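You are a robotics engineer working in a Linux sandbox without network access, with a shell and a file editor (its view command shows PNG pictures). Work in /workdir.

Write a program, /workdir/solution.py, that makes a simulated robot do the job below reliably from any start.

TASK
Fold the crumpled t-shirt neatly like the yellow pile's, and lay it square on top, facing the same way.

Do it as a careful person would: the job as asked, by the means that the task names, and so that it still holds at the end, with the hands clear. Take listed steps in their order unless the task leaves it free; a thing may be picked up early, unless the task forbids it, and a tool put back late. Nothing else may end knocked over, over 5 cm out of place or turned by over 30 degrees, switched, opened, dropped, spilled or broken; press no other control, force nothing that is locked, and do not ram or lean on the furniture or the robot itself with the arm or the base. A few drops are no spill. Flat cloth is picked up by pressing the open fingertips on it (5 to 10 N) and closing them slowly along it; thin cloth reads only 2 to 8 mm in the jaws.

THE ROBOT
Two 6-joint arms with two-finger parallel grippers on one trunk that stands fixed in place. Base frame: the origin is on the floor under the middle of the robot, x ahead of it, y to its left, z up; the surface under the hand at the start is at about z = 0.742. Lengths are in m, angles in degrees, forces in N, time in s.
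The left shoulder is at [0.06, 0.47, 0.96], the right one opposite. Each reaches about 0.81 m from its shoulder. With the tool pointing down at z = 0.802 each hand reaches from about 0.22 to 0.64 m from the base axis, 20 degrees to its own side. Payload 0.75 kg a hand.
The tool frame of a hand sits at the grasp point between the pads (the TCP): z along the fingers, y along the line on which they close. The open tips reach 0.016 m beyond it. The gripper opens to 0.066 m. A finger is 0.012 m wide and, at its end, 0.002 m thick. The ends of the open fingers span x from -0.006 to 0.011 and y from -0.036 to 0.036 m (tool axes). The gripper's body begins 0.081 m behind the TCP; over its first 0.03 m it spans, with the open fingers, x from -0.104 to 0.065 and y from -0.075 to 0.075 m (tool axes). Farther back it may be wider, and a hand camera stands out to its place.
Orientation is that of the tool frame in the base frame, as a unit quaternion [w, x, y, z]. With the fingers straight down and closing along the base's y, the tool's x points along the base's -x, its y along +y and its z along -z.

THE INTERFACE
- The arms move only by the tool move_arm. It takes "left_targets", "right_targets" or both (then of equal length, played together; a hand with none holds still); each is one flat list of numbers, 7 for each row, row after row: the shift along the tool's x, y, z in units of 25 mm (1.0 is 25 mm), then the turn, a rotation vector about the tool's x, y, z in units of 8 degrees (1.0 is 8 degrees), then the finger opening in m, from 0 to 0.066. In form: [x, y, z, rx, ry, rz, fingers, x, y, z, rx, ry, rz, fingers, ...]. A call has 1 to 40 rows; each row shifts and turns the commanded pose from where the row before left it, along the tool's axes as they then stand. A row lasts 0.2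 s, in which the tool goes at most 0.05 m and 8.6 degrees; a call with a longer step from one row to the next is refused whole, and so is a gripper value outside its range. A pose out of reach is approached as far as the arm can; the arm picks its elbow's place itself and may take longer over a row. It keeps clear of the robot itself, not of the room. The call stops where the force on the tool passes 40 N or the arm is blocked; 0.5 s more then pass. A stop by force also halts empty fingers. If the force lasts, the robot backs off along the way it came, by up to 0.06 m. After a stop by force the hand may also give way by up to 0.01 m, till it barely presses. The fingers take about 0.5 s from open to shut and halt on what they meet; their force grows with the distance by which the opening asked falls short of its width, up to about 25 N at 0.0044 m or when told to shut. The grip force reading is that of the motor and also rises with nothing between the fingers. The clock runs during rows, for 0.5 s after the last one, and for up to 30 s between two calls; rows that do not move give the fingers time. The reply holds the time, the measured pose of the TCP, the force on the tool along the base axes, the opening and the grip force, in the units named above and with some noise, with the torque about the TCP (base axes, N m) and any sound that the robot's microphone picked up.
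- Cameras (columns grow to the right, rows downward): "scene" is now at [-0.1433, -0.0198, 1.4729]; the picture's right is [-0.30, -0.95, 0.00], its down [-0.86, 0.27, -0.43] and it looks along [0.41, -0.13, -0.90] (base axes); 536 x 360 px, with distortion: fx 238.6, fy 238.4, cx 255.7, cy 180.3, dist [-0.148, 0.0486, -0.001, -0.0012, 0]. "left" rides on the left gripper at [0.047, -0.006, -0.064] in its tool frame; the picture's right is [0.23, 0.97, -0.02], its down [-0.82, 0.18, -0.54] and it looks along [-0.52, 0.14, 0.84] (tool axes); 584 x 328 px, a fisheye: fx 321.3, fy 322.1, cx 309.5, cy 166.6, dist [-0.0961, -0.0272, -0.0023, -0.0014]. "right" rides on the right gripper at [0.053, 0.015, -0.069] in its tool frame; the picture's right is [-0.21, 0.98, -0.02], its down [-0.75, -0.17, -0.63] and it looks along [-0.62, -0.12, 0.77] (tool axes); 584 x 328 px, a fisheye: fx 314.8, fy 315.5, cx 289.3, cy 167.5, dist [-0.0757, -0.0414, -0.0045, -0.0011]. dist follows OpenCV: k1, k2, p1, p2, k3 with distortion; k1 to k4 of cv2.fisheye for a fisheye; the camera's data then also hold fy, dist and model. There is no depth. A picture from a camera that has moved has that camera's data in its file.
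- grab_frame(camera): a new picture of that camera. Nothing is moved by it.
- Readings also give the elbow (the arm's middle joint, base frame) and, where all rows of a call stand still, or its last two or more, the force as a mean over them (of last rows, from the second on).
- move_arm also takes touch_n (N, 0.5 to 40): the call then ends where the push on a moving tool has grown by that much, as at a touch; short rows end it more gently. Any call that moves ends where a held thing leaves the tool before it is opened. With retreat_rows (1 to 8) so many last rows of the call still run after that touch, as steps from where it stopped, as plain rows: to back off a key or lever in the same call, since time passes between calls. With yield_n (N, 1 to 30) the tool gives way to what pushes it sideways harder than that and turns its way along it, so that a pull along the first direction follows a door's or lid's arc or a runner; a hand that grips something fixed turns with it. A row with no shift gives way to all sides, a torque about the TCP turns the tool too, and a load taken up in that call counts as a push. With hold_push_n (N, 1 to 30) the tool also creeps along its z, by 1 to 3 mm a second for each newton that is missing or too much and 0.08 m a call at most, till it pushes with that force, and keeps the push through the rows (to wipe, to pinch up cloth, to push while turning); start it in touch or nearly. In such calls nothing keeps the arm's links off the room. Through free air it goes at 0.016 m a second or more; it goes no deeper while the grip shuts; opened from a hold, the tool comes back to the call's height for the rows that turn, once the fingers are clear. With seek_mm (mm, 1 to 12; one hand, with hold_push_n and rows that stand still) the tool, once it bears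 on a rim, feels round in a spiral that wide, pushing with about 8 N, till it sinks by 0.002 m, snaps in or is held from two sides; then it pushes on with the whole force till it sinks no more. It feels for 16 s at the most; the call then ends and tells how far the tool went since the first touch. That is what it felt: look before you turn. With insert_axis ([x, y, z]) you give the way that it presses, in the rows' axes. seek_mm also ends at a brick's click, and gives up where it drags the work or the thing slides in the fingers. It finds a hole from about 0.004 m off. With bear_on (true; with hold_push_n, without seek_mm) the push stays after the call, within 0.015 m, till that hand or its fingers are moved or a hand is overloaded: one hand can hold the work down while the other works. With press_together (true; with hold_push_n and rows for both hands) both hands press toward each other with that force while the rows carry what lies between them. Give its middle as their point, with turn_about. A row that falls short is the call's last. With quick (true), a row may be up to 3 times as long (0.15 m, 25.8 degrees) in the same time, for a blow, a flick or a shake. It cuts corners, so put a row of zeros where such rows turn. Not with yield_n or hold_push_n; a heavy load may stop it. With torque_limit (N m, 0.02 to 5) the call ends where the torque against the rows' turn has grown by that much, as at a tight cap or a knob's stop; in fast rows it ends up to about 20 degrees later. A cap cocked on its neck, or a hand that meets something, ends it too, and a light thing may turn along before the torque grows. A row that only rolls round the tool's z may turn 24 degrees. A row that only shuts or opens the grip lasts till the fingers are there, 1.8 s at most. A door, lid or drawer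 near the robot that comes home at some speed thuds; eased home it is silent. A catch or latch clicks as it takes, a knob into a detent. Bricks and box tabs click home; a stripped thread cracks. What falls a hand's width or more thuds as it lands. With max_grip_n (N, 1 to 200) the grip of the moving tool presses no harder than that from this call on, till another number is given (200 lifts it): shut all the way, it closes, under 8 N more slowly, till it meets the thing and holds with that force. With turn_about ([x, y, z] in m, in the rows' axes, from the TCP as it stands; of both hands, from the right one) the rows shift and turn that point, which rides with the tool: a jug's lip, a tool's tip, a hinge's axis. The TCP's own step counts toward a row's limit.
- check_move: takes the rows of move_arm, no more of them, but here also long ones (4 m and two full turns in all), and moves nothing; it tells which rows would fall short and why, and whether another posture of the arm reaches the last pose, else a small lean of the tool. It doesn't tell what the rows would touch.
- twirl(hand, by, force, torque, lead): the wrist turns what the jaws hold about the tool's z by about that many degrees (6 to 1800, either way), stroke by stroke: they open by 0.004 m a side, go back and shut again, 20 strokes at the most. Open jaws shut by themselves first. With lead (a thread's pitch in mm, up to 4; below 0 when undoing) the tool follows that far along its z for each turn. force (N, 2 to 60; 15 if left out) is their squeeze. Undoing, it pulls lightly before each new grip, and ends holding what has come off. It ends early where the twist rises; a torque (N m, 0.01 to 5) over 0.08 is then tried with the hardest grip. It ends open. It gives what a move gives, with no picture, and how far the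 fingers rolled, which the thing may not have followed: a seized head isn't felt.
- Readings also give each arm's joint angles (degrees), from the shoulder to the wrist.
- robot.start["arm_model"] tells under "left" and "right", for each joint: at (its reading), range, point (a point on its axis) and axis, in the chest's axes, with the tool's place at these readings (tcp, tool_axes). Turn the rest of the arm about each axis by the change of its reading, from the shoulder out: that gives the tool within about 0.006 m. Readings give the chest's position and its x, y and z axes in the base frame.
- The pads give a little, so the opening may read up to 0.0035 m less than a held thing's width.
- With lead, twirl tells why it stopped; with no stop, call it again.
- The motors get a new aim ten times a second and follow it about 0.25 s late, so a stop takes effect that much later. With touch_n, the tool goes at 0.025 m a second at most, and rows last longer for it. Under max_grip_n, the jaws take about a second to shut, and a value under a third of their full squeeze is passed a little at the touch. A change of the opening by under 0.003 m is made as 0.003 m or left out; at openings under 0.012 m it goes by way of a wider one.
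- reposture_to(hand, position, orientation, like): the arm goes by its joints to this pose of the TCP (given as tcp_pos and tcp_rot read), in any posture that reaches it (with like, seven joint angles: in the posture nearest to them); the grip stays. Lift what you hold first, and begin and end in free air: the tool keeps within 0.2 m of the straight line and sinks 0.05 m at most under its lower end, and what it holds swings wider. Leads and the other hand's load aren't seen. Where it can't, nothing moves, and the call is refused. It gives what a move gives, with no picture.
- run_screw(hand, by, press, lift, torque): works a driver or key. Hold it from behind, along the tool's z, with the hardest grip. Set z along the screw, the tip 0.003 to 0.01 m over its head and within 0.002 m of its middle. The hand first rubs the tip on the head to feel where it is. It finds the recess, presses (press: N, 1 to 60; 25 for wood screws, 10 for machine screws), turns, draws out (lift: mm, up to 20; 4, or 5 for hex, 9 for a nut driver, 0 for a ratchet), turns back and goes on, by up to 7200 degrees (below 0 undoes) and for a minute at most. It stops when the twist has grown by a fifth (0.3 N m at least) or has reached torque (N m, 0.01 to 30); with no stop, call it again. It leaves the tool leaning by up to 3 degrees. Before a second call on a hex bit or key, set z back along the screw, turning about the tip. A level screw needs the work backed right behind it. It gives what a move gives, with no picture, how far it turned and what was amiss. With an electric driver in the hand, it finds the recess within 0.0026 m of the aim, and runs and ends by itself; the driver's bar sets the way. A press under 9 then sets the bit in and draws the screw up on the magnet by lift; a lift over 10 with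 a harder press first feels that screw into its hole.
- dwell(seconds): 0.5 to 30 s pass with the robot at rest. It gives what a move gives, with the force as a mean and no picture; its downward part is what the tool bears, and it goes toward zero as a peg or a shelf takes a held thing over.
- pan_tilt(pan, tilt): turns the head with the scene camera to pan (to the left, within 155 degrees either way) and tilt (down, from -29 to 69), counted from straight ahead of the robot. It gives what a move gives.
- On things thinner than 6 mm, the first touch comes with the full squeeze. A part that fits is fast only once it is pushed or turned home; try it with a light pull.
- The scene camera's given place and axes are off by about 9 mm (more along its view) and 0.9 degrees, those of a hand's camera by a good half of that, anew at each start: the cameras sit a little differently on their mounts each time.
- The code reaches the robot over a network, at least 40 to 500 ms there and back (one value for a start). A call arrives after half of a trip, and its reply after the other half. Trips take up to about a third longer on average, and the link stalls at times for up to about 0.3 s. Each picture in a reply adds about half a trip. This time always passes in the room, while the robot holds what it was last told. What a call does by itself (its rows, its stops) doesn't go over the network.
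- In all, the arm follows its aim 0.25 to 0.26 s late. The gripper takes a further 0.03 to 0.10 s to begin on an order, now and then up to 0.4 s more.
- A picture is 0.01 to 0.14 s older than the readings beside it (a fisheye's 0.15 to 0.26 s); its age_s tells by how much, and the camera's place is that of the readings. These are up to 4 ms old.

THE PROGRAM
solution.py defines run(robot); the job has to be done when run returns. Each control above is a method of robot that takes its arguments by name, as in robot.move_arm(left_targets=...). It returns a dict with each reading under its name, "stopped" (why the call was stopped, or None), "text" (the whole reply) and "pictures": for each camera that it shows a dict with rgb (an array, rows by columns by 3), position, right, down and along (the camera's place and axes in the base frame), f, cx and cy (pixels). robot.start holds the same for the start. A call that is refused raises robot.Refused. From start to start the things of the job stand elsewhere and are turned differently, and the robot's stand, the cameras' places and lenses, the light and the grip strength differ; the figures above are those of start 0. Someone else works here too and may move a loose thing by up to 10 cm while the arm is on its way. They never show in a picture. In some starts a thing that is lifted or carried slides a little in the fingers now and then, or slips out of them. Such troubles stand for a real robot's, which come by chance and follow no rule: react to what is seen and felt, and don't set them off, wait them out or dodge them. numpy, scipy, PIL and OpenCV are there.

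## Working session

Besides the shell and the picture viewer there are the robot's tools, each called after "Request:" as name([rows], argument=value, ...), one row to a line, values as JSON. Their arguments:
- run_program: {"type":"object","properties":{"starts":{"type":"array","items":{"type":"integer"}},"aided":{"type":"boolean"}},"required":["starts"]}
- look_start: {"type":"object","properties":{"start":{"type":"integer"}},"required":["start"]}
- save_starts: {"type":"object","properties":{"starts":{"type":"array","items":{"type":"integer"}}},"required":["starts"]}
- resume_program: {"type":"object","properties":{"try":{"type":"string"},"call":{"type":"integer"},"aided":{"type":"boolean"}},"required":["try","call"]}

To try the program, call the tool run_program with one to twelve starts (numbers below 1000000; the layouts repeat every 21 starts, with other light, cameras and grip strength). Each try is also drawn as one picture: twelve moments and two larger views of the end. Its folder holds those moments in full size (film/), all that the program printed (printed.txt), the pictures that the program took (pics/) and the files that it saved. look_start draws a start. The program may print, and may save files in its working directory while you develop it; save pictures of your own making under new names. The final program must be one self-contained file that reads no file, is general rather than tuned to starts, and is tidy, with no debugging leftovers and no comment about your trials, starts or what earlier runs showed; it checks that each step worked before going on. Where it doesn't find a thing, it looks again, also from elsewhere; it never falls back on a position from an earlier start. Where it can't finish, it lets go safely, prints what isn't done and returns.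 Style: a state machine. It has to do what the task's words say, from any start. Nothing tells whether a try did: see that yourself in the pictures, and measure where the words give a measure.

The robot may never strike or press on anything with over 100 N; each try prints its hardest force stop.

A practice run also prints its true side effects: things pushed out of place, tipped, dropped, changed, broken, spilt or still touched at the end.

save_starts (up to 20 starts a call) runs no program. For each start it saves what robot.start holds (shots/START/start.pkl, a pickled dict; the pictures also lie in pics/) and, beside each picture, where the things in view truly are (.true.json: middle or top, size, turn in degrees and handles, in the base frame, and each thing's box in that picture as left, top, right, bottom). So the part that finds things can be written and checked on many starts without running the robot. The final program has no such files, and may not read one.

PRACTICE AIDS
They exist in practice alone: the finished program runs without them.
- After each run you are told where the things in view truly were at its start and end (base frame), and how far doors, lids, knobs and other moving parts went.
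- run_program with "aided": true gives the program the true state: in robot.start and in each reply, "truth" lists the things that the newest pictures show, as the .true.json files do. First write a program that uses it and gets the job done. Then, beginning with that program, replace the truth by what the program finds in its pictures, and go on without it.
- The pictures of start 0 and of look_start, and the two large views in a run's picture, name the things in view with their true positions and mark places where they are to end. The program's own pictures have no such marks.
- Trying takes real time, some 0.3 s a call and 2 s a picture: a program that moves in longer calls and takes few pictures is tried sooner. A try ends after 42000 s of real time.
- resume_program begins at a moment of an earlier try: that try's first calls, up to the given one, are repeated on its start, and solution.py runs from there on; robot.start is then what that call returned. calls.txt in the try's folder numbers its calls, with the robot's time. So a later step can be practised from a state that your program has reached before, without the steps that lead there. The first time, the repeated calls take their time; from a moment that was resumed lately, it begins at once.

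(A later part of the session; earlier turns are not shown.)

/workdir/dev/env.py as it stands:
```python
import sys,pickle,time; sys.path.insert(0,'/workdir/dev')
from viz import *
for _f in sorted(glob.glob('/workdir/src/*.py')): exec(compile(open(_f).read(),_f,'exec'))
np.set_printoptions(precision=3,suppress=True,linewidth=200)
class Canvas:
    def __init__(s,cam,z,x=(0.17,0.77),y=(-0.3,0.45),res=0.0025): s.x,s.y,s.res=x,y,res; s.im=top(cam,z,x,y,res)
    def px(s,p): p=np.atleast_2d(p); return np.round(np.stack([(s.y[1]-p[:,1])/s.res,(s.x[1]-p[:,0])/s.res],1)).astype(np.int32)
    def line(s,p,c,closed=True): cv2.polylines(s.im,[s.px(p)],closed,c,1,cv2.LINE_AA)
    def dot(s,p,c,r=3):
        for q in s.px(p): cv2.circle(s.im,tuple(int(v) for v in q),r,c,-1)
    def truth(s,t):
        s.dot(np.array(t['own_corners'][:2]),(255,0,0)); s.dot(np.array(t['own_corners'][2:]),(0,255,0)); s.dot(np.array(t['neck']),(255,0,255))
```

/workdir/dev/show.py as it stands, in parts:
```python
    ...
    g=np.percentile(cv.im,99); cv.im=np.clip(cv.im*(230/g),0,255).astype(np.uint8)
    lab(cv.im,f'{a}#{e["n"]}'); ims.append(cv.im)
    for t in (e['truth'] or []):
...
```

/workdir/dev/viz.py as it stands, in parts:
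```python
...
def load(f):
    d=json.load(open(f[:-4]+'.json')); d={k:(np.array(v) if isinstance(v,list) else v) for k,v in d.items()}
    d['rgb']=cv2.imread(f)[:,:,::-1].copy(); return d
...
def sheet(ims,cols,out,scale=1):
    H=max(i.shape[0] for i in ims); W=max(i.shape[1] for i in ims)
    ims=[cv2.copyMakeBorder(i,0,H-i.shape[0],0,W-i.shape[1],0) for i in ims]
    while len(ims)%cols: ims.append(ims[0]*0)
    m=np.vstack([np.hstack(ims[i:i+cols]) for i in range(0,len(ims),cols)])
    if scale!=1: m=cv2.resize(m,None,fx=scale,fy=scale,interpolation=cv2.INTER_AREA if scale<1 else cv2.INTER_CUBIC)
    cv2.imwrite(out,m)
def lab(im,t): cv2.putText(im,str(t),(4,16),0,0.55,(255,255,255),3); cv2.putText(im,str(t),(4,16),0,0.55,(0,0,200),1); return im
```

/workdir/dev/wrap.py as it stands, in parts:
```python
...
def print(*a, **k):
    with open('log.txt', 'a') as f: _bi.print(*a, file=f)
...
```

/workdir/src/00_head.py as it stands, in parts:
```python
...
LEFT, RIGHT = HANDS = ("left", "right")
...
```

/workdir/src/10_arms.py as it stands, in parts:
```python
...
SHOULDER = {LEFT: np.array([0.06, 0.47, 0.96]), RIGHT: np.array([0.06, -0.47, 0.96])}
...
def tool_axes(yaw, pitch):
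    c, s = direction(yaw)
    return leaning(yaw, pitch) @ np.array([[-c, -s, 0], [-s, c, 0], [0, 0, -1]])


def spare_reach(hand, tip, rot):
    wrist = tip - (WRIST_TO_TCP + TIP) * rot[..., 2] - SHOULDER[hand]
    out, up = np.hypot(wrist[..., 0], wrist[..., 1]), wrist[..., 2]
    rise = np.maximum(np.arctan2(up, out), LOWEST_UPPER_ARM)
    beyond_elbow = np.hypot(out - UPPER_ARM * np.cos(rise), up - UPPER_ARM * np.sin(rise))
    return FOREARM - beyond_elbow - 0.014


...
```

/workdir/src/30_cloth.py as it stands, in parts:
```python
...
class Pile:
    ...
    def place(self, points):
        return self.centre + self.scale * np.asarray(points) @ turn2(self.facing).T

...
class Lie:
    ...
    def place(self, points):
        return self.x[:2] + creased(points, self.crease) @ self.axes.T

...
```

View /workdir/m1.png

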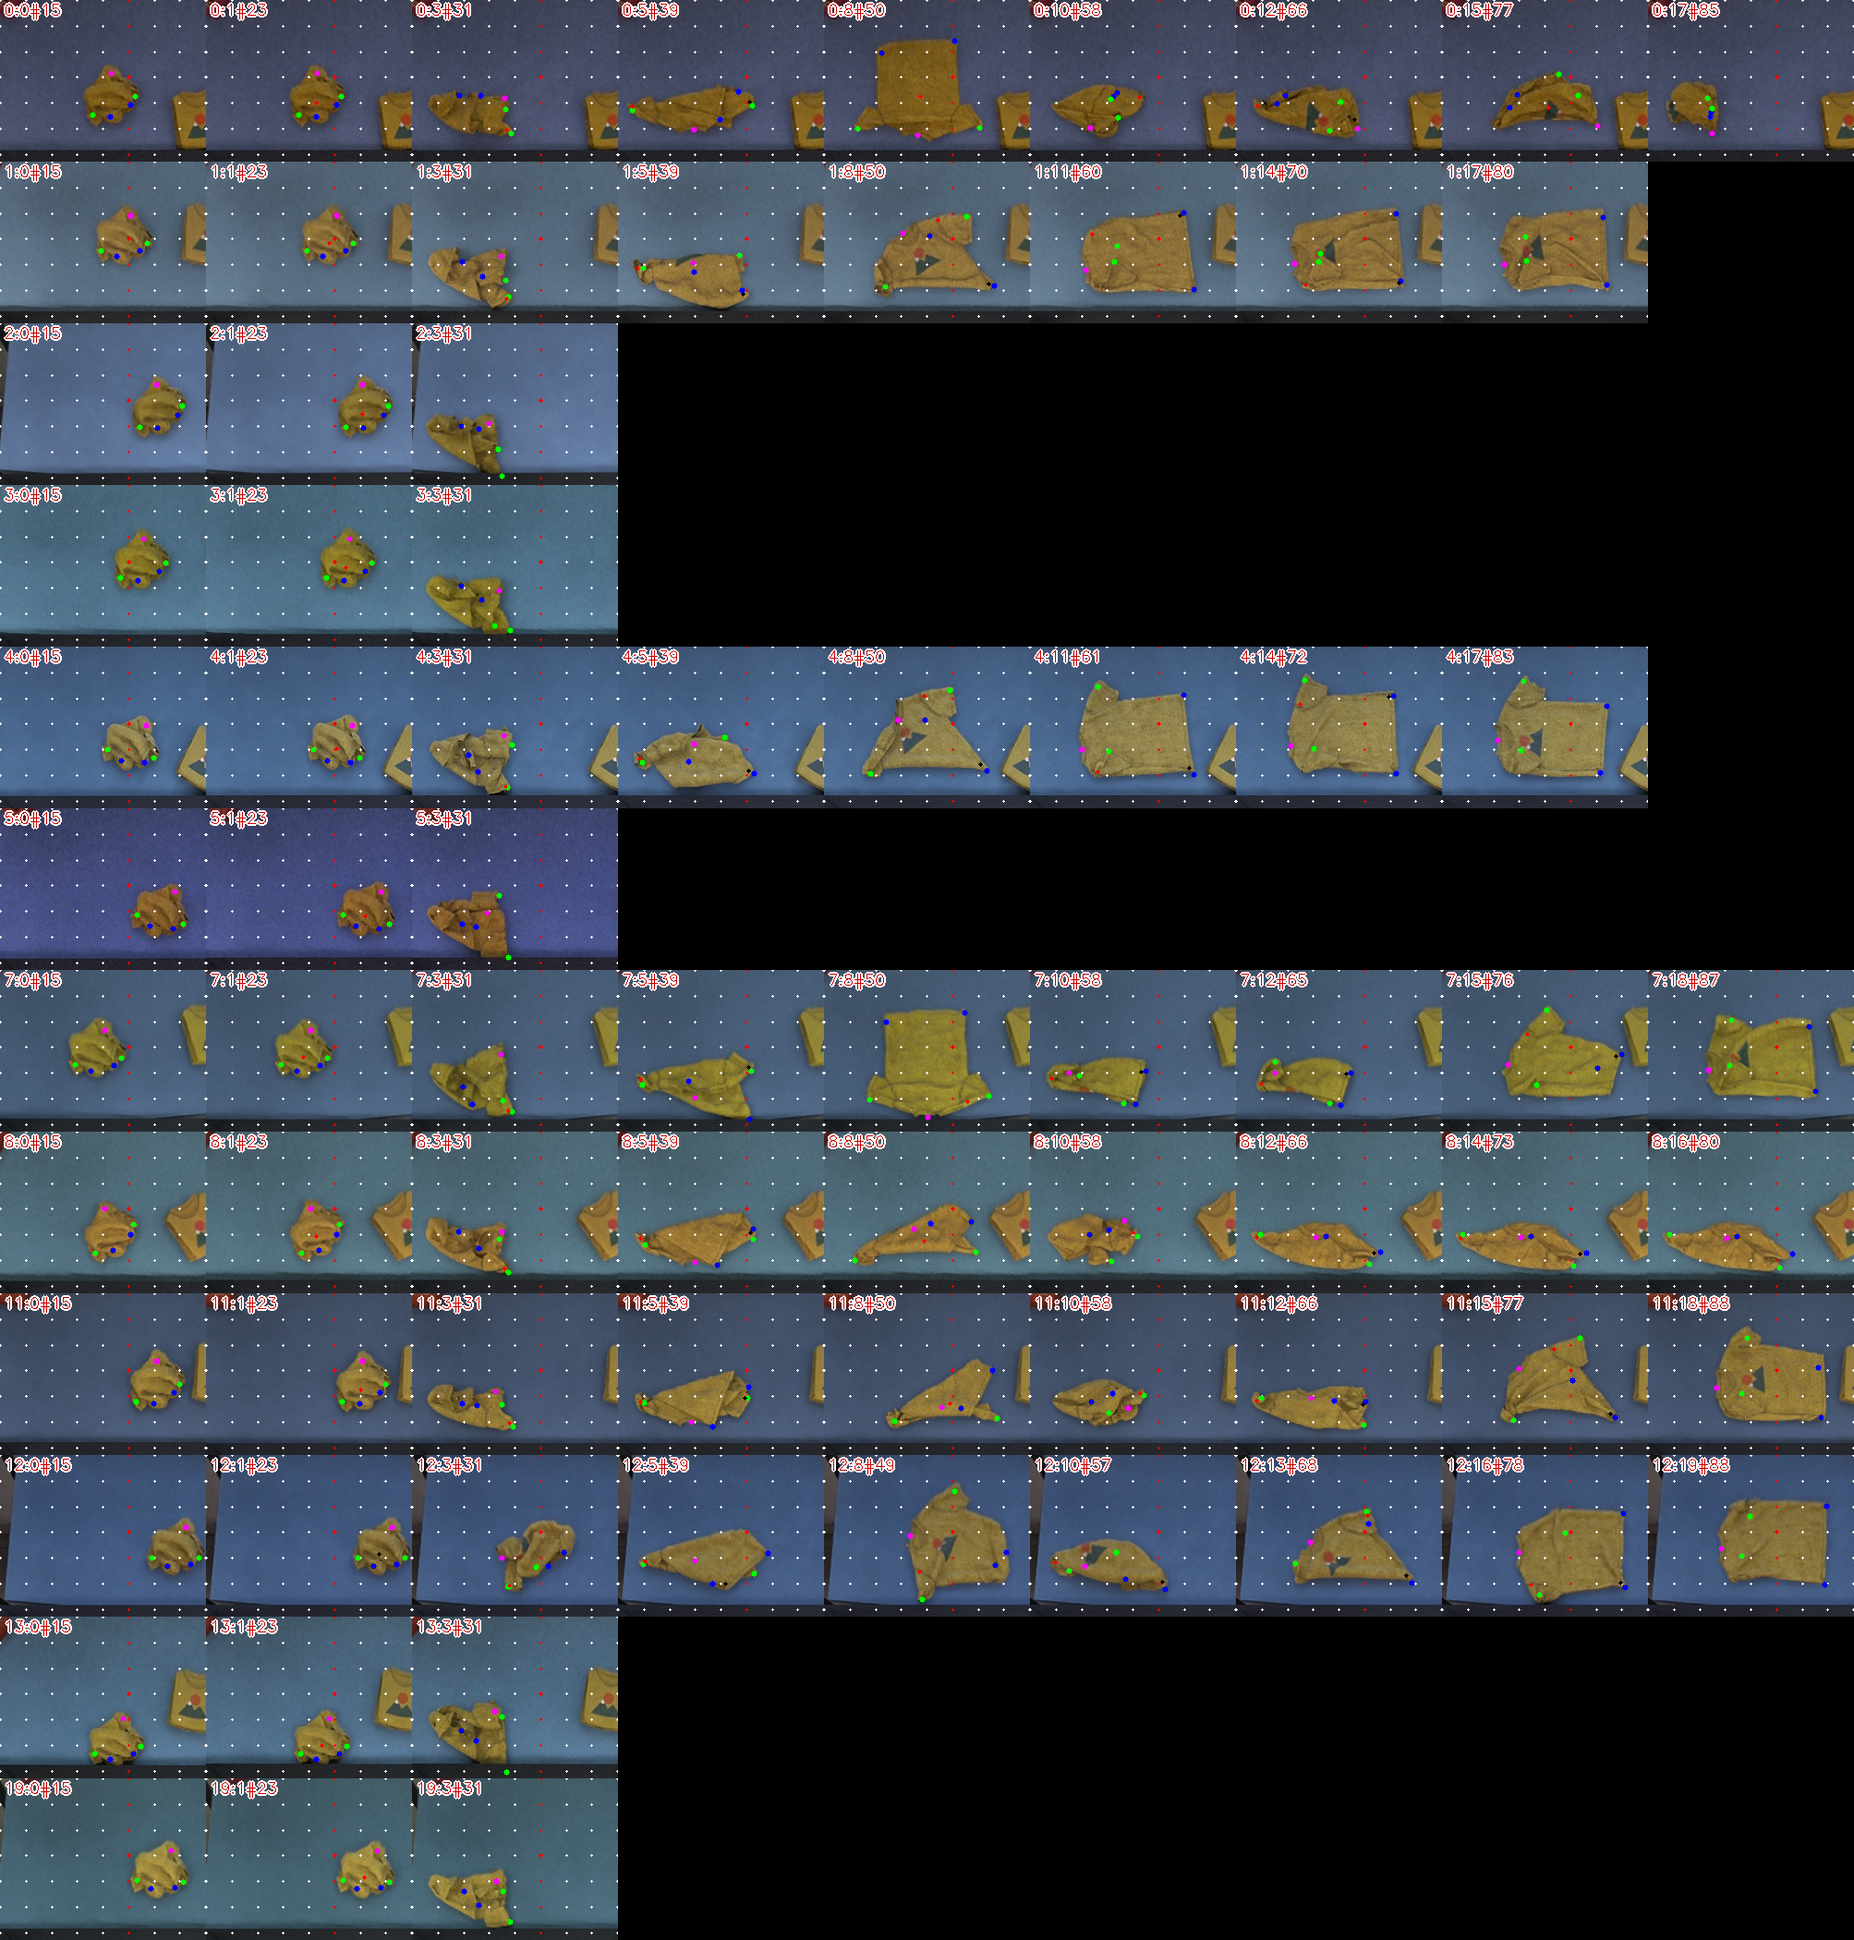

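```bash
cd /workdir && cat dev/e3.py | head -50; grep -h "ACTION\|VARIANT" runs/006_start*/log.txt | head -30; T=1 RES=0.0006 X="(0.27,0.6)" Y="(-0.05,0.3)" COLS=2 python3 dev/show.py 007 0:1 7:1; cp m1.png m2.png; T=1 RES=0.0013 COLS=4 python3 dev/show.py 007 0:8 7:8 8:8 11:8 1:8 4:8 12:8 12:13
```

```text
def run(robot):
    print('wall',time.time())
    b=Bot(robot); L,Rr='left','right'
    robot.pan_tilt(pan=0,tilt=48)
    b.move(PARK,tag='park')
    k=truth(b); zt=k[0,2]-0.002
    c=np.array([x for x in robot.start['truth'] if 'souv' in x['name']][0]['centre'])
    for pl,pr in [((0.3,0.4),(0.3,-0.25)),((0.55,0.35),(0.33,-0.05)),((0.45,0.15),(0.52,-0.25)),((0.28,0.15),(0.55,-0.5))]:
        b.move({L:([*pl,zt+0.12],ori()),Rr:([*pr,zt+0.12],ori())},tag='cal'); b.grab('scene')
    b.grab(L); b.grab(Rr)
    R=flat(Rr,[c[0],c[1],zt+0.03])
    b.move({L:PARK[L],Rr:([c[0],c[1],zt+0.13],R,0.05)},{Rr:([c[0],c[1],zt+0.05],)},{Rr:(None,None,0)},tag='grab')
    hold,free=Rr,L
    for it in range(2):
        sg=1 if hold==Rr else -1
        top=np.array([0.38,0.1 if hold==Rr else -0.08,zt+0.56])
        b.move({hold:(b.cmd[hold][0]+[0,0,0.1],)},{hold:air(hold,top)},tag='lift')
        k=truth(b); al=np.vstack([k,b.corners]); hang=b.pose(hold)[0][2]-al[:,2].min(); print('HANG',hang,(b.pose(hold)[0][2]-k[:,2]))
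        b.move({hold:air(hold,[0.38,top[1]+sg*0.03,zt+hang-0.0])},{hold:air(hold,[0.38,top[1]-sg*0.30,zt+max(0.12,hang-0.27)])},tag='trail')
        k=truth(b); al=np.vstack([k,b.corners]); tip=al[(al[:,1]*sg).argmax()]
        d=b.pose(hold)[0]-tip; d[2]=0; d/=np.linalg.norm(d)
        pinch(b,{free:tip+0.02*d},zt)
        if it==0:
            release(b,[hold]); hold,free=free,hold
    w=hang-0.04; yr=-0.13
    both=lambda x,z:{L:air(L,[x,yr+w,zt+z]),Rr:air(Rr,[x,yr,zt+z])}
    b.move(both(0.5,0.38),tag='lift2')
    k=truth(b)
    b.move(both(0.62,0.3),both(0.3,0.03),tag='lay2')
    release(b,[L])
    k=truth(b)
    ir=np.linalg.norm(k[:4]-b.pose(Rr)[0],axis=1).argmin(); il=2+k[2:4,0].argmax(); print('PAIR',ir,il)
    d=k[4]-k[il]; d[2]=0; d/=np.linalg.norm(d)
    pinch(b,{L:k[il]+0.02*d},zt)
    w=0.42 if ir>1 else 0.33
    H=0.48
    b.move(both(0.5,H),tag='lift3')
    k=truth(b)
    b.move(both(0.67,H-0.08),both(0.26,0.03),tag='lay3')
    release(b,[L,Rr])
    k=truth(b)
    b.move({L:air(L,[0.42,0.1,1.1],0)}); b.grab(L)
    print('wall',time.time())
0:1 {'own_corners': [[0.347, 0.073, 0.744], [0.392, -0.007, 0.744], [0.427, -0.027, 0.743], [0.352, 0.14, 0.743]], 'neck': [0.514, 0.068, 0.744], 'lies_open': 0.2, 'top_z': 0.815}
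7:1 {'own_corners': [[0.408, 0.147, 0.749], [0.429, 0.057, 0.749], [0.457, 0.028, 0.749], [0.432, 0.209, 0.749]], 'neck': [0.567, 0.095, 0.749], 'lies_open': 0.2, 'top_z': 0.821}
0:8 {'own_corners': [[0.595, 0.277, 0.744], [0.641, -0.007, 0.744], [0.303, -0.103, 0.749], [0.298, 0.371, 0.748]], 'neck': [0.274, 0.137, 0.744], 'lies_open': 0.83, 'top_z': 0.773}
7:8 {'own_corners': [[0.598, 0.259, 0.749], [0.634, -0.046, 0.759], [0.31, -0.141, 0.754], [0.296, 0.323, 0.766]], 'neck': [0.229, 0.096, 0.756], 'lies_open': 0.91, 'top_z': 0.785}
8:8 {'own_corners': [[0.443, 0.086, 0.734], [0.45, -0.073, 0.745], [0.332, -0.089, 0.733], [0.301, 0.382, 0.735]], 'neck': [0.421, 0.152, 0.734], 'lies_open': 0.37, 'top_z': 0.766}
11:8 {'own_corners': [[0.355, -0.034, 0.75], [0.5, -0.155, 0.76], [0.314, -0.172, 0.763], [0.303, 0.226, 0.765]], 'neck': [0.356, 0.042, 0.75], 'lies_open': 0.36, 'top_z': 0.788}
1:8 {'own_corners': [[0.513, 0.089, 0.741], [0.316, -0.162, 0.748], [0.589, -0.055, 0.748], [0.315, 0.263, 0.765]], 'neck': [0.522, 0.195, 0.742], 'lies_open': 0.63, 'top_z': 0.773}
4:8 {'own_corners': [[0.516, 0.109, 0.739], [0.319, -0.133, 0.75], [0.631, 0.012, 0.749], [0.306, 0.32, 0.752]], 'neck': [0.517, 0.213, 0.769], 'lies_open': 0.62, 'top_z': 0.772}
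12:8 {'own_corners': [[0.372, -0.166, 0.741], [0.423, -0.21, 0.741], [0.659, -0.009, 0.74], [0.237, 0.12, 0.754]], 'neck': [0.487, 0.164, 0.742], 'lies_open': 0.76, 'top_z': 0.768}
12:13 {'own_corners': [[0.535, -0.016, 0.741], [0.302, -0.183, 0.748], [0.582, -0.007, 0.75], [0.378, 0.27, 0.743]], 'neck': [0.461, 0.211, 0.741], 'lies_open': 0.55, 'top_z': 0.772}
```

View /workdir/m2.png

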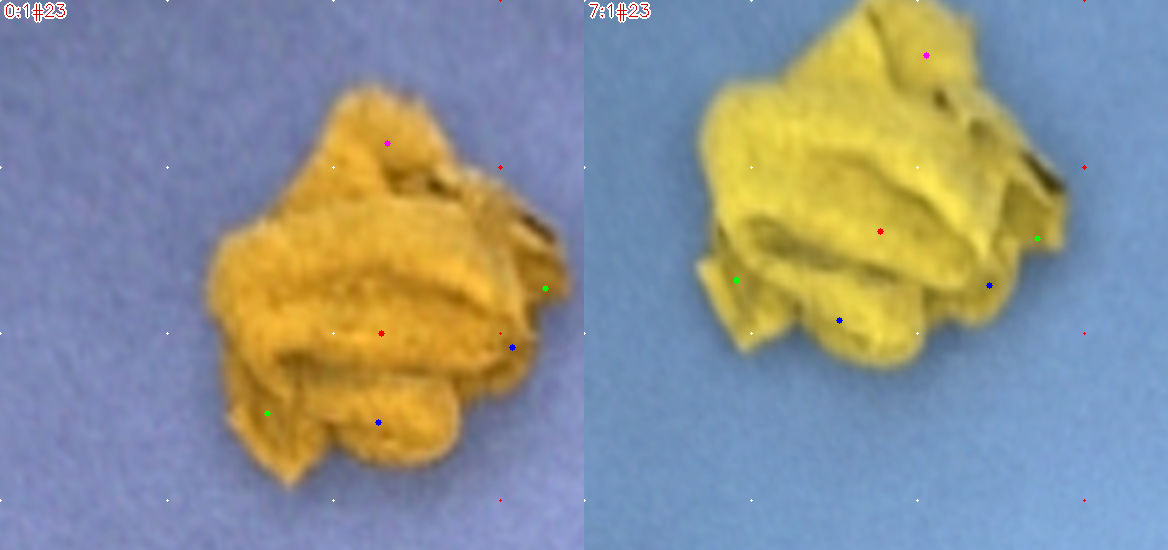

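View /workdir/m1.png

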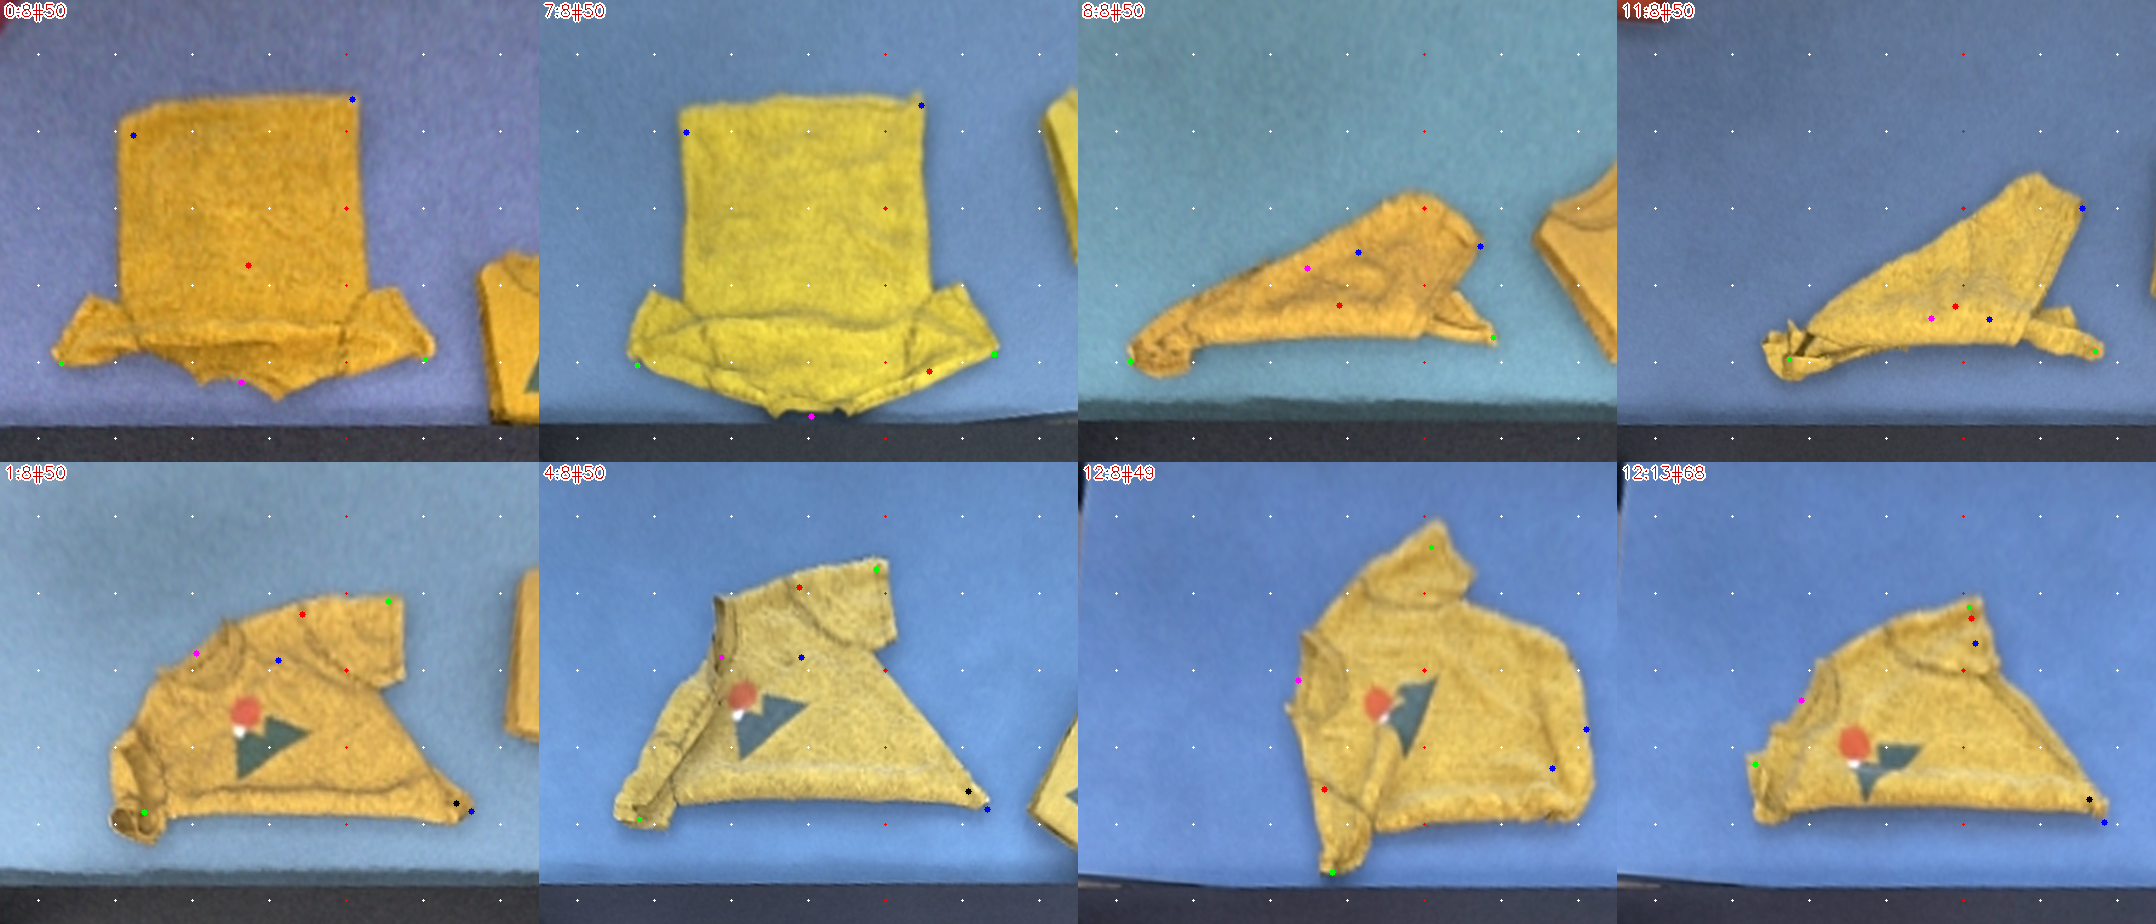

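```bash
cd /workdir && ls shots shots/3 shots/3/pics; cat shots/3/pics/*scene*.true.json | head -c 1800; echo; cat > dev/t8.py <<'E'
import sys; sys.path.insert(0,'/workdir/dev')
from env import *
for r in sorted(glob.glob('runs/00[67]_*')):
    ev=pickle.load(open(r+'/ev.pkl','rb')); p=[e['pile'] for e in ev if e['kind']=='pic' and e.get('pile')][-1]
    P=Pile(*p); c=P.place([0.11,0.09]); print(r,p,'corner',c,np.linalg.norm(c-SHOULDER[RIGHT][:2]).round(3))
for p in (0,10,20,30,40,44,50,55,60,70):
    print(p,[round(max(d for d in np.arange(0.3,0.9,0.002) if spare_reach(RIGHT,np.array([0.06+d,-0.47,z]),tool_axes(0,p))>=0),3) for z in (0.735,0.75,0.765,0.87,1.0,1.1)])
E
python3 dev/t8.py; cat runs/028_start4/log.txt | cut -c1-220
```

```text
shots:
0
1
10
11
12
13
14
15
16
17
18
19
2
3
4
5
6
7
8
9

shots/3:
pics
start.pkl

shots/3/pics:
000_left.json
000_left.png
000_left.true.json
000_right.json
000_right.png
000_right.true.json
000_scene.json
000_scene.png
000_scene.true.json
{"time_s": 0.0, "things": [{"name": "yellow souvenir t-shirt", "centre": [0.492, -0.047, 0.765], "corners": [[0.395, 0.023, 0.75], [0.486, -0.159, 0.748], [0.613, -0.085, 0.745], [0.488, 0.053, 0.775]], "top_z": 0.81, "own_corners": [[0.428, -0.035, 0.739], [0.464, -0.119, 0.739], [0.496, -0.144, 0.738], [0.441, 0.031, 0.738]], "lies_open": 0.21, "neck": [0.593, -0.059, 0.739], "box": [259, 184, 315, 229]}]}
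  #103 t=219.2 w=4 rows=10 {'quick': True} 
       r goal [ 0.42   0.075  0.838 57.    21.   ] err [ -2.  -7. -17.] F [-2.7, -3.7, -0.6] w 0.0654 0.0 J [56, 56, 0, 45, 0, 60, 0]
  #104 t=220.6 w=13 rows=4  
       r goal [ 0.42   0.075  0.75  57.    21.   ] err [ 1. -2. -3.] F [0.1, -0.4, 4.4] w 0.0654 0.0 J [56, 62, 0, 46, 0, 51, 0]
  #105 t=225.3 w=108 rows=20 {'hold_push_n': 3} 
       r goal [  0.455  -0.08    0.75  -55.      0.   ] err [-7.  3. -5.] F [0.5, 1.8, 5.4] w 0.0653 0.0 J [45, 55, 0, 59, 0, 67, 99]
  picture 0 call #106 slide/_bp2
  #107 t=226.7 w=130 rows=3  
       r goal [  0.447  -0.077   0.838 -55.      0.   ] err [ -2.  -7. -15.] F [-0.6, 0.1, -0.8] w 0.0654 0.0 J [44, 48, 0, 58, 0, 76, 100]
  #108 t=229.2 w=132 rows=9 {'quick': True} 
       r goal [ 0.27 -0.6   1.06  0.    0.  ] err [-10.  -1.  -8.] F [-1.6, 1.0, -1.9] w 0.0654 0.0 J [-34, -22, 0, 110, 1, 92, -32]
  picture 1 call #109 look/_bp2
PACKET [ 0.459 -0.067] 28.042830510717106
  #110 t=232.1 w=135 rows=8 {'quick': True} 
       r goal [ 0.459 -0.067  0.838 56.647  0.   ] err [ -5. -11.  -1.] F [-1.2, -1.9, 0.4] w 0.0654 0.1 J [45, 49, 0, 52, 0, 79, -11]
  #111 t=233.6 w=141 rows=4  
       r goal [ 0.459 -0.067  0.75  56.647  0.   ] err [ 1. -4.  5.] F [-0.2, 0.6, 2.1] w 0.0654 0.6 J [45, 57, 0, 53, 0, 70, -11]
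  #112 t=239.5 w=252 rows=26 {'hold_push_n': 3} 
       r goal [ 0.577 -0.427  0.75   0.     0.   ] err [-4.  1. -2.] F [4.4, 2.3, 4.6] w 0.0653 0.1 J [4, 48, 0, 74, 1, 59, 4]
  picture 2 call #113 slide/_bp2
  #114 t=241.0 w=279 rows=3  
       r goal [ 0.573 -0.425  0.838  0.     0.   ] err [ -8.  -6. -15.] F [-0.3, -1.2, -0.7] w 0.0654 0.0 J [4, 40, 0, 71, 0, 70, 4]
  #115 t=243.2 w=281 rows=7 {'quick': True} 
       r goal [ 0.27 -0.6   1.06  0.    0.  ] err [-3. -3. -6.] F [0.9, 0.3, -0.5] w 0.0654 0.1 J [-33, -20, 0, 108, 0, 93, -32]
  picture 3 call #116 run/_bp2
  pinch {'right': (array([ 0.489, -0.379]), np.float64(61.39541623893438), np.float64(0.0))} (0.066,) {}
  #117 t=245.1 w=283 rows=5 {'quick': True} 
       r goal [ 0.489 -0.379  0.838 61.395  0.   ] err [ -9. -10.  -1.] F [-0.9, 0.9, -0.3] w 0.0654 0.0 J [11, 24, 0, 98, 0, 59, -49]
  #118 t=246.1 w=284 rows=2  
       r goal [ 0.489 -0.379  0.763 61.395  0.   ] err [-4. -9.  3.] F [0.2, -0.1, 0.9] w 0.0654 0.1 J [11, 33, 0, 99, 0, 49, -50]
  #119 t=247.2 w=295 rows=2  
       r goal [ 0.49  -0.371  0.738 61.395  0.   ] err [ -1. -15.   4.] F [-2.2, -1.4, 5.6] w 0.065 0.0 J [11, 36, 0, 98, 0, 46, -49]
  #120 t=253.8 w=425 rows=6 {'hold_push_n': 6} 
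       r goal [ 0.49  -0.371  0.738 61.395  0.   ] err [  1. -12.   3.] F [-0.3, -1.0, 7.2] w 0.0066 10.8 J [11, 36, 0, 98, 0, 45, -49]
  #121 t=256.5 w=475 rows=10  
       r goal [ 0.419 -0.341  0.878 61.395  0.   ] err [ 0.  1. -7.] F [2.3, 1.4, -1.1] w 0.0062 9.9 J [34, 7, 0, 123, -40, 44, 0]
  picture 5 call #122 go/_bp2
  #123 t=258.6 w=511 rows=6  
       r goal [ 0.305 -0.279  0.878 61.395  0.   ] err [-1.  2. -8.] F [1.5, 0.6, -1.0] w 0.0062 9.8 J [51, 0, 0, 129, -26, 51, 5]
  picture 6 call #124 go/_bp2
  #125 t=260.3 w=536 rows=4  
       r goal [ 0.265 -0.257  0.803 61.395  0.   ] err [ 1.  2. -2.] F [0.2, -0.9, 0.6] w 0.0062 9.6 J [57, 9, 0, 133, -25, 39, 15]
  picture 7 call #126 go/_bp2
  #127 t=262.0 w=563 rows=3  
       r goal [ 0.252 -0.25   0.861 61.395  0.   ] err [ -2.  -2. -10.] F [0.1, -1.1, -1.2] w 0.0352 0.0 J [60, 1, 0, 131, -20, 51, 11]
  #128 t=264.1 w=566 rows=7 {'quick': True} 
       r goal [ 0.27 -0.6   1.06  0.    0.  ] err [ 4.  5. -2.] F [-1.3, -0.1, -0.7] w 0.0352 0.0 J [-30, -20, 0, 108, 0, 93, -31]
  picture 8 call #129 look/_bp2
Traceback (most recent call last):
  File "solution.py", line 828, in run
    try: _run(_Proxy(robot))
         ~~~~^^^^^^^^^^^^^^^
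  File "solution.py", line 778, in run
    b.look()
    ~~~~~~^^
  File "solution.py", line 597, in look
    raise Setback("the loose shirt is not in view")
<run_path>.Setback: the loose shirt is not in view
Traceback (most recent call last):
  File "/workdir/dev/t8.py", line 4, in <module>
    ev=pickle.load(open(r+'/ev.pkl','rb')); p=[e['pile'] for e in ev if e['kind']=='pic' and e.get('pile')][-1]
                   ~~~~^^^^^^^^^^^^^^^^^^
FileNotFoundError: [Errno 2] No such file or directory: 'runs/006_start14/ev.pkl'
```

```bash
cd /workdir && sed -i 's/00\[67\]/007/' dev/t8.py && python3 dev/t8.py; cut -c1-200 runs/023_start4/log.txt; cut -c1-200 runs/017_start4/log.txt
```

```text
runs/007_start0 (array([ 0.32 , -0.268]), 6.193483740845678, np.float64(1.0094678371976793), np.float64(0.7798695598790801)) corner [ 0.42  -0.166] 0.472
runs/007_start1 (array([ 0.496, -0.301]), -5.901187602700569, np.float64(0.9752154053890922), np.float64(0.7786740832043455)) corner [ 0.611 -0.225] 0.603
runs/007_start11 (array([ 0.463, -0.339]), -5.684679416846271, np.float64(0.9823877955287568), np.float64(0.7873756488035895)) corner [ 0.58  -0.262] 0.56
runs/007_start12 (array([ 0.393, -0.503]), -1.1643820635105315, np.float64(0.9782145448624754), np.float64(0.7783853567468059)) corner [ 0.503 -0.417] 0.446
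runs/007_start13 (array([ 0.459, -0.254]), -9.708616948057255, np.float64(0.9772743617074783), np.float64(0.7701830844884759)) corner [ 0.58  -0.186] 0.592
runs/007_start19 (array([ 0.301, -0.476]), -13.115237627545332, np.float64(0.9943714930433082), np.float64(0.7821565814432743)) corner [ 0.428 -0.413] 0.372
runs/007_start2 (array([ 0.447, -0.506]), 2.782381785255827, np.float64(1.0042861715229705), np.float64(0.7781783382379713)) corner [ 0.553 -0.41 ] 0.496
runs/007_start3 (array([ 0.535, -0.422]), 2.5322672547565555, np.float64(0.9792404523245184), np.float64(0.7765958186259029)) corner [ 0.638 -0.329] 0.595
runs/007_start4 (array([ 0.349, -0.303]), -28.58360192882917, np.float64(0.9720288967465156), np.float64(0.7753773399773399)) corner [ 0.484 -0.277] 0.466
runs/007_start5 (array([ 0.382, -0.424]), -2.9581810759829508, np.float64(0.9704379546558418), np.float64(0.7700765691113187)) corner [ 0.493 -0.343] 0.451
runs/007_start7 (array([ 0.531, -0.309]), 14.503744900010336, np.float64(0.9752408936510549), np.float64(0.7861674102471243)) corner [ 0.613 -0.197] 0.617
runs/007_start8 (array([ 0.421, -0.267]), 34.19670748399489, np.float64(0.9974945200438476), np.float64(0.7708823937707808)) corner [ 0.461 -0.131] 0.526
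0 [np.float64(0.578), np.float64(0.58), np.float64(0.582), np.float64(0.578), np.float64(0.532), np.float64(0.472)]
10 [np.float64(0.614), np.float64(0.618), np.float64(0.62), np.float64(0.616), np.float64(0.572), np.float64(0.512)]
20 [np.float64(0.648), np.float64(0.652), np.float64(0.654), np.float64(0.654), np.float64(0.612), np.float64(0.556)]
30 [np.float64(0.676), np.float64(0.682), np.float64(0.686), np.float64(0.69), np.float64(0.654), np.float64(0.6)]
40 [np.float64(0.698), np.float64(0.704), np.float64(0.71), np.float64(0.724), np.float64(0.692), np.float64(0.644)]
44 [np.float64(0.704), np.float64(0.712), np.float64(0.718), np.float64(0.736), np.float64(0.708), np.float64(0.662)]
50 [np.float64(0.712), np.float64(0.72), np.float64(0.726), np.float64(0.75), np.float64(0.728), np.float64(0.686)]
55 [np.float64(0.714), np.float64(0.722), np.float64(0.732), np.float64(0.762), np.float64(0.744), np.float64(0.706)]
60 [np.float64(0.712), np.float64(0.724), np.float64(0.732), np.float64(0.77), np.float64(0.76), np.float64(0.724)]
70 [np.float64(0.696), np.float64(0.712), np.float64(0.724), np.float64(0.778), np.float64(0.782), np.float64(0.754)]
  pinch {'left': (array([0.485, 0.066]), 37.0, 0), 'right': (array([0.398, 0.001]), np.float64(37.0), np.float64(30.0))} (0.045,) {}
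  #94 t=195.1 w=2 rows=9 {'quick': True} 
       l goal [ 0.485  0.066  0.838 37.     0.   ] err [-3.  3. -4.] F [-3.6, 3.0, 0.4] w 0.0451 0.0
       r goal [ 0.398  0.001  0.838 37.    30.   ] err [-3. -6. -5.] F [-0.9, -2.0, -0.8] w 0.0451 0.1
  #95 t=196.2 w=4 rows=2  
       l goal [ 0.485  0.066  0.763 37.     0.   ] err [-3.  3. -2.] F [1.1, -0.5, 0.2] w 0.0451 0.1
       r goal [ 0.398  0.001  0.763 37.    30.   ] err [ 0. -1. -3.] F [0.1, 0.6, 0.9] w 0.0451 0.0
  #96 t=197.2 w=14 rows=2  
       l goal [ 0.486  0.065  0.742 37.     0.   ] err [-1.  0.  1.] F [-0.8, 0.6, 2.9] w 0.0451 0.1
       r goal [ 0.396 -0.     0.744 37.    30.   ] err [2. 1. 1.] F [0.9, -1.1, 3.7] w 0.0453 0.0
  #97 t=203.9 w=119 rows=6 {'hold_push_n': 6} 
       l goal [ 0.486  0.065  0.742 37.     0.   ] err [ 1. -1. -1.] F [-0.2, 0.5, 7.4] w 0.0067 8.5
       r goal [ 0.396 -0.     0.744 37.    30.   ] err [ 3.  4. -0.] F [0.6, -0.6, 7.5] w 0.0061 22.7
  #98 t=206.9 w=158 rows=11  
       l goal [  0.33    0.118   0.998  90.    -20.   ] err [  0.  -1. -13.] F [1.2, -2.6, -0.9] w 0.0066 8.5
       r goal [ 0.33   0.002  0.998 90.    50.   ] err [ -9.   0. -21.] F [0.7, 2.5, -1.6] w 0.0054 20.9
  picture 1 call #99 run/_bp2
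  #100 t=211.0 w=207 rows=16  
       l goal [ 0.57   0.118  0.768 90.    -5.   ] err [-16. -21.  -2.] F [-1.8, -4.7, 1.6] w 0.0066 7.7
       r goal [ 0.57   0.002  0.768 90.    30.   ] err [-13.  15.  -2.] F [2.1, 5.5, 2.2] w 0.0051 20.1
  picture 2 call #101 run/_bp2
  #102 t=213.8 w=240 rows=3  
       l goal [ 0.573  0.145  0.821 90.    -5.   ] err [ -6.   7. -29.] F [0.1, 0.4, -1.1] w 0.0245 0.1
       r goal [ 0.572 -0.054  0.79  90.    30.   ] err [ -7.  -1. -12.] F [-2.6, -1.0, 1.5] w 0.0251 0.1
  #103 t=217.0 w=245 rows=11 {'quick': True} 
       l goal [0.27 0.52 1.04 0.   0.  ] err [-0.  3. -8.] F [2.3, 0.5, 1.0] w 0.0245 0.0
       r goal [ 0.27 -0.6   1.06  0.    0.  ] err [ -2.   3. -11.] F [-1.2, -0.4, -0.4] w 0.0251 0.0
  picture 3 call #104 look/_bp2
  pinch {'left': (array([0.53, 0.25]), np.float64(-90.0), np.float64(0.0)), 'right': (array([ 0.515, -0.123]), np.float64(90.0), np.float64(0.0))} () {}
  #84 t=173.1 w=2 rows=8 {'quick': True} 
       l goal [  0.53    0.25    0.838 -90.      0.   ] err [-2.  7. -6.] F [-3.1, 1.3, 0.6] w 0.0347 0.0
       r goal [ 0.515 -0.123  0.838 90.     0.   ] err [ 1. -5. -7.] F [-3.0, -2.5, -1.3] w 0.0349 0.1
  #85 t=174.2 w=3 rows=2  
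       l goal [  0.53    0.25    0.763 -90.      0.   ] err [ 2.  5. -4.] F [0.9, 0.1, 0.5] w 0.0347 0.1
       r goal [ 0.515 -0.123  0.763 90.     0.   ] err [ 4. -3. -6.] F [-1.1, -0.2, 0.8] w 0.0349 0.0
  #86 t=175.3 w=13 rows=2  
       l goal [  0.525   0.246   0.744 -90.      0.   ] err [ 3.  4. -3.] F [-0.3, 0.6, 1.0] w 0.0347 0.1
       r goal [ 0.509 -0.121  0.747 90.     0.   ] err [ 4. -8. -8.] F [2.8, 1.4, 6.2] w 0.0349 0.1
  #87 t=177.9 w=81 rows=6 {'hold_push_n': 6} 
       l goal [  0.525   0.246   0.744 -90.      0.   ] err [ 4.  3. -5.] F [0.2, 0.1, 8.2] w 0.0034 29.8
       r goal [ 0.509 -0.121  0.747 90.     0.   ] err [ 4. -6. -8.] F [0.3, 0.1, 6.8] w 0.0038 29.6
  #88 t=181.6 w=159 rows=15  
       l goal [  0.462   0.272   1.088 -55.      0.   ] err [-1.  0. -6.] F [-3.3, 0.4, -2.7] w 0.003 29.7
       r goal [  0.681  -0.042   1.088 125.      0.   ] err [ -6.   5. -11.] F [-1.5, -1.2, 0.0] w 0.0035 30.4
  #89 t=185.2 w=232 rows=14  
       l goal [  0.163   0.063   0.873 -55.      0.   ] err [-2.  3. -6.] F [-0.5, 1.6, 0.2] w 0.003 29.8
       r goal [  0.382  -0.251   0.873 125.      0.   ] err [-5.  4. -6.] F [1.9, 1.6, -0.3] w 0.0034 30.1
  #90 t=188.2 w=289 rows=11  
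       l goal [  0.4     0.229   0.76  -55.      0.   ] err [-6. -0. -2.] F [-3.1, 1.3, 0.4] w 0.0032 29.8
       r goal [  0.62   -0.085   0.76  125.      0.   ] err [-5.  2. -5.] F [-1.6, -0.2, 1.3] w 0.0032 30.3
  #91 t=189.8 w=314 rows=3  
       l goal [  0.4     0.229   0.82  -55.      0.   ] err [ -6.  -0. -13.] F [0.5, -0.1, -0.9] w 0.0402 0.2
       r goal [  0.597  -0.101   0.813 125.      0.   ] err [ -8.  -0. -26.] F [1.1, 0.4, -1.2] w 0.0402 0.2
  #92 t=192.3 w=316 rows=9 {'quick': True} 
       l goal [0.27 0.52 1.04 0.   0.  ] err [-4. -6. -5.] F [-0.4, 0.6, -0.9] w 0.0402 0.0
       r goal [ 0.27 -0.6   1.06  0.    0.  ] err [  2.   2. -14.] F [-0.6, -0.7, -1.1] w 0.0402 0.1
  picture 1 call #93 look/_bp2
GEO -0.018502507550303783 0.32041358046186075 -0.03756861823524611 0.45986038626608017
  pinch {'left': (array([0.398, 0.233]), np.float64(35.0), np.float64(-26.0)), 'right': (array([0.273, 0.169]), np.float64(40.0), np.float64(40.0))} (0.04,) {}
  #94 t=195.5 w=319 rows=10 {'quick': True} 
       l goal [  0.398   0.233   0.838  35.    -26.   ] err [-4.  3. -0.] F [-2.1, 0.8, 0.5] w 0.0402 0.1
       r goal [ 0.273  0.169  0.838 40.    40.   ] err [ 1. -9. -8.] F [-1.2, -3.7, 0.3] w 0.0402 0.0
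  #95 t=196.6 w=323 rows=2  ["right hand out of reach, approached as far as the arm can: row 2 (row 2: the arm would meet the robot's body; short by 0.031 m and 0.0 degrees)"]
       l goal [  0.398   0.233   0.763  35.    -26.   ] err [-2.  2.  3.] F [0.2, -0.4, 1.0] w 0.0402 0.0
       r goal [ 0.273  0.169  0.763 40.    40.   ] err [ 2. -4. 23.] F [0.4, -1.1, 1.3] w 0.0402 0.1
Traceback (most recent call last):
  File "solution.py", line 795, in run
    try: _run(_Proxy(robot))
         ~~~~^^^^^^^^^^^^^^^
  File "solution.py", line 735, in run
    b.pinch(g, 0.04)
    ~~~~~~~^^^^^^^^^
  File "solution.py", line 791, in _pi2
    print('  pinch', grips, a, k); note('pinch', grips=grips); return _pi(s, grips, *a, **k)
                                                                      ~~~^^^^^^^^^^^^^^^^^^^
  File "solution.py", line 640, in pinch
    self.go({hand: [above(hand, 0.025)] for hand in grips})
    ~~~~~~~^^^^^^^^^^^^^^^^^^^^^^^^^^^^^^^^^^^^^^^^^^^^^^^^
  File "solution.py", line 573, in go
    raise Setback(f"a move fell short ({self.arms.reading['stopped'] or 'out of reach'})")
<run_path>.Setback: a move fell short (out of reach)
```

```bash
cd /workdir && cat > dev/pick.py <<'E'
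# pick.py RUNDIR:ev ... : large top views of chosen events
import sys; sys.path.insert(0,'/workdir/dev')
from env import *
ims=[]
res=float(os.environ.get('RES',0.001)); X=eval(os.environ.get('X','(0.2,0.72)')); Y=eval(os.environ.get('Y','(-0.22,0.38)'))
for a in sys.argv[1:]:
    r,i=a.split(':'); r=r.replace('_','_start'); ev=pickle.load(open(f'runs/{r}/ev.pkl','rb')); i=int(i); e=ev[i]
    cv=Canvas(e['cam'],e['zt']+float(os.environ.get('DZ',0.012)),x=X,y=Y,res=res)
    g=np.percentile(cv.im,99); cv.im=np.clip(cv.im*(230/g),0,255).astype(np.uint8)
    lab(cv.im,f'{a}#{e["n"]}'); ims.append(cv.im)
    for t in (e['truth'] or []):
        if 'own_corners' in t and t.get('lies_open') is not None and os.environ.get('T'): cv.truth(t); print(a,{k:t[k] for k in ('corners','own_corners','neck','top_z')},e['zt'])
    for e2 in ev[i%len(ev)+1:]:
        if e2['kind']=='pic': break
        if e2['kind']=='pinch':
            for h,g in e2['grips'].items():
                if g is not None: cv.dot(g[0] if isinstance(g,tuple) else g[:2],(0,0,255) if h=='left' else (0,0,0),3)
sheet(ims,int(os.environ.get('COLS',3)),'m1.png')
E
T=1 python3 dev/pick.py 007_4:17 010_4:3 017_4:1 023_4:3 025_4:3 007_11:18 2>&1 | tail -12; python3 - <<'E'
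import pickle
s=pickle.load(open('/workdir/shots/0/start.pkl','rb'))
print(s['arm_model']['right'])
E
```

```text
007_4:17 {'corners': [[0.293, -0.122, 0.75], [0.57, -0.144, 0.739], [0.667, 0.185, 0.745], [0.316, 0.258, 0.748]], 'own_corners': [[0.312, -0.115, 0.754], [0.571, -0.142, 0.75], [0.667, 0.185, 0.745], [0.397, 0.193, 0.75]], 'neck': [0.436, 0.285, 0.739], 'top_z': 0.766} 0.737578717940776
010_4:3 {'corners': [[0.37, 0.299, 0.74], [0.362, -0.131, 0.739], [0.537, -0.127, 0.749], [0.529, 0.279, 0.759]], 'own_corners': [[0.45, -0.12, 0.739], [0.501, -0.131, 0.739], [0.397, 0.21, 0.747], [0.526, 0.199, 0.738]], 'neck': [0.439, 0.294, 0.739], 'top_z': 0.765} 0.737578717940776
017_4:1 {'corners': [[0.254, 0.171, 0.74], [0.498, -0.182, 0.739], [0.64, -0.082, 0.739], [0.394, 0.249, 0.758]], 'own_corners': [[0.562, -0.121, 0.739], [0.614, -0.103, 0.739], [0.329, 0.118, 0.746], [0.439, 0.175, 0.738]], 'neck': [0.312, 0.207, 0.739], 'top_z': 0.762} 0.737578717940776
023_4:3 {'corners': [[0.338, -0.026, 0.745], [0.537, -0.058, 0.752], [0.571, 0.114, 0.749], [0.389, 0.165, 0.758]], 'own_corners': [[0.379, 0.011, 0.741], [0.416, 0.138, 0.744], [0.409, 0.039, 0.753], [0.417, 0.099, 0.744]], 'neck': [0.351, 0.072, 0.739], 'top_z': 0.777} 0.737578717940776
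Traceback (most recent call last):
  File "/workdir/dev/pick.py", line 7, in <module>
    r,i=a.split(':'); r=r.replace('_','_start'); ev=pickle.load(open(f'runs/{r}/ev.pkl','rb')); i=int(i); e=ev[i]
                                                                                                            ~~^^^
IndexError: list index out of range
{'at': [51.27, 13.02, 0.0, 80.89, -0.03, 87.38, 51.02], 'range': [[-175.0, 175.0], [-104.0, 70.0], [0.0, 0.0], [2.0, 178.0], [-175.0, 175.0], [-105.0, 126.0], [-175.0, 175.0]], 'point': [[0.06, -0.47, -0.048], [0.06, -0.47, 0.0], [0.06, -0.47, 0.0], [0.1386, -0.372, 0.2789], [0.2634, -0.2163, 0.2652], [0.3258, -0.1385, 0.2584], [0.3244, -0.1404, 0.1537]], 'axis': [[0.0, 0.0, 1.0], [-0.7802, 0.6256, 0.0], [0.0, 0.0, 0.0], [-0.7802, 0.6256, 0.0], [0.6241, 0.7783, -0.0682], [-0.7802, 0.6256, -0.0006], [-0.0137, -0.018, -0.9997]], 'slides': [False, False, False, False, False, False, False], 'tcp': [0.3232, -0.1421, 0.0587], 'tool_axes': [[-0.9999, -0.0036, 0.0129], [-0.0039, 0.9998, -0.0179], [-0.0129, -0.018, -0.9998]]}
```

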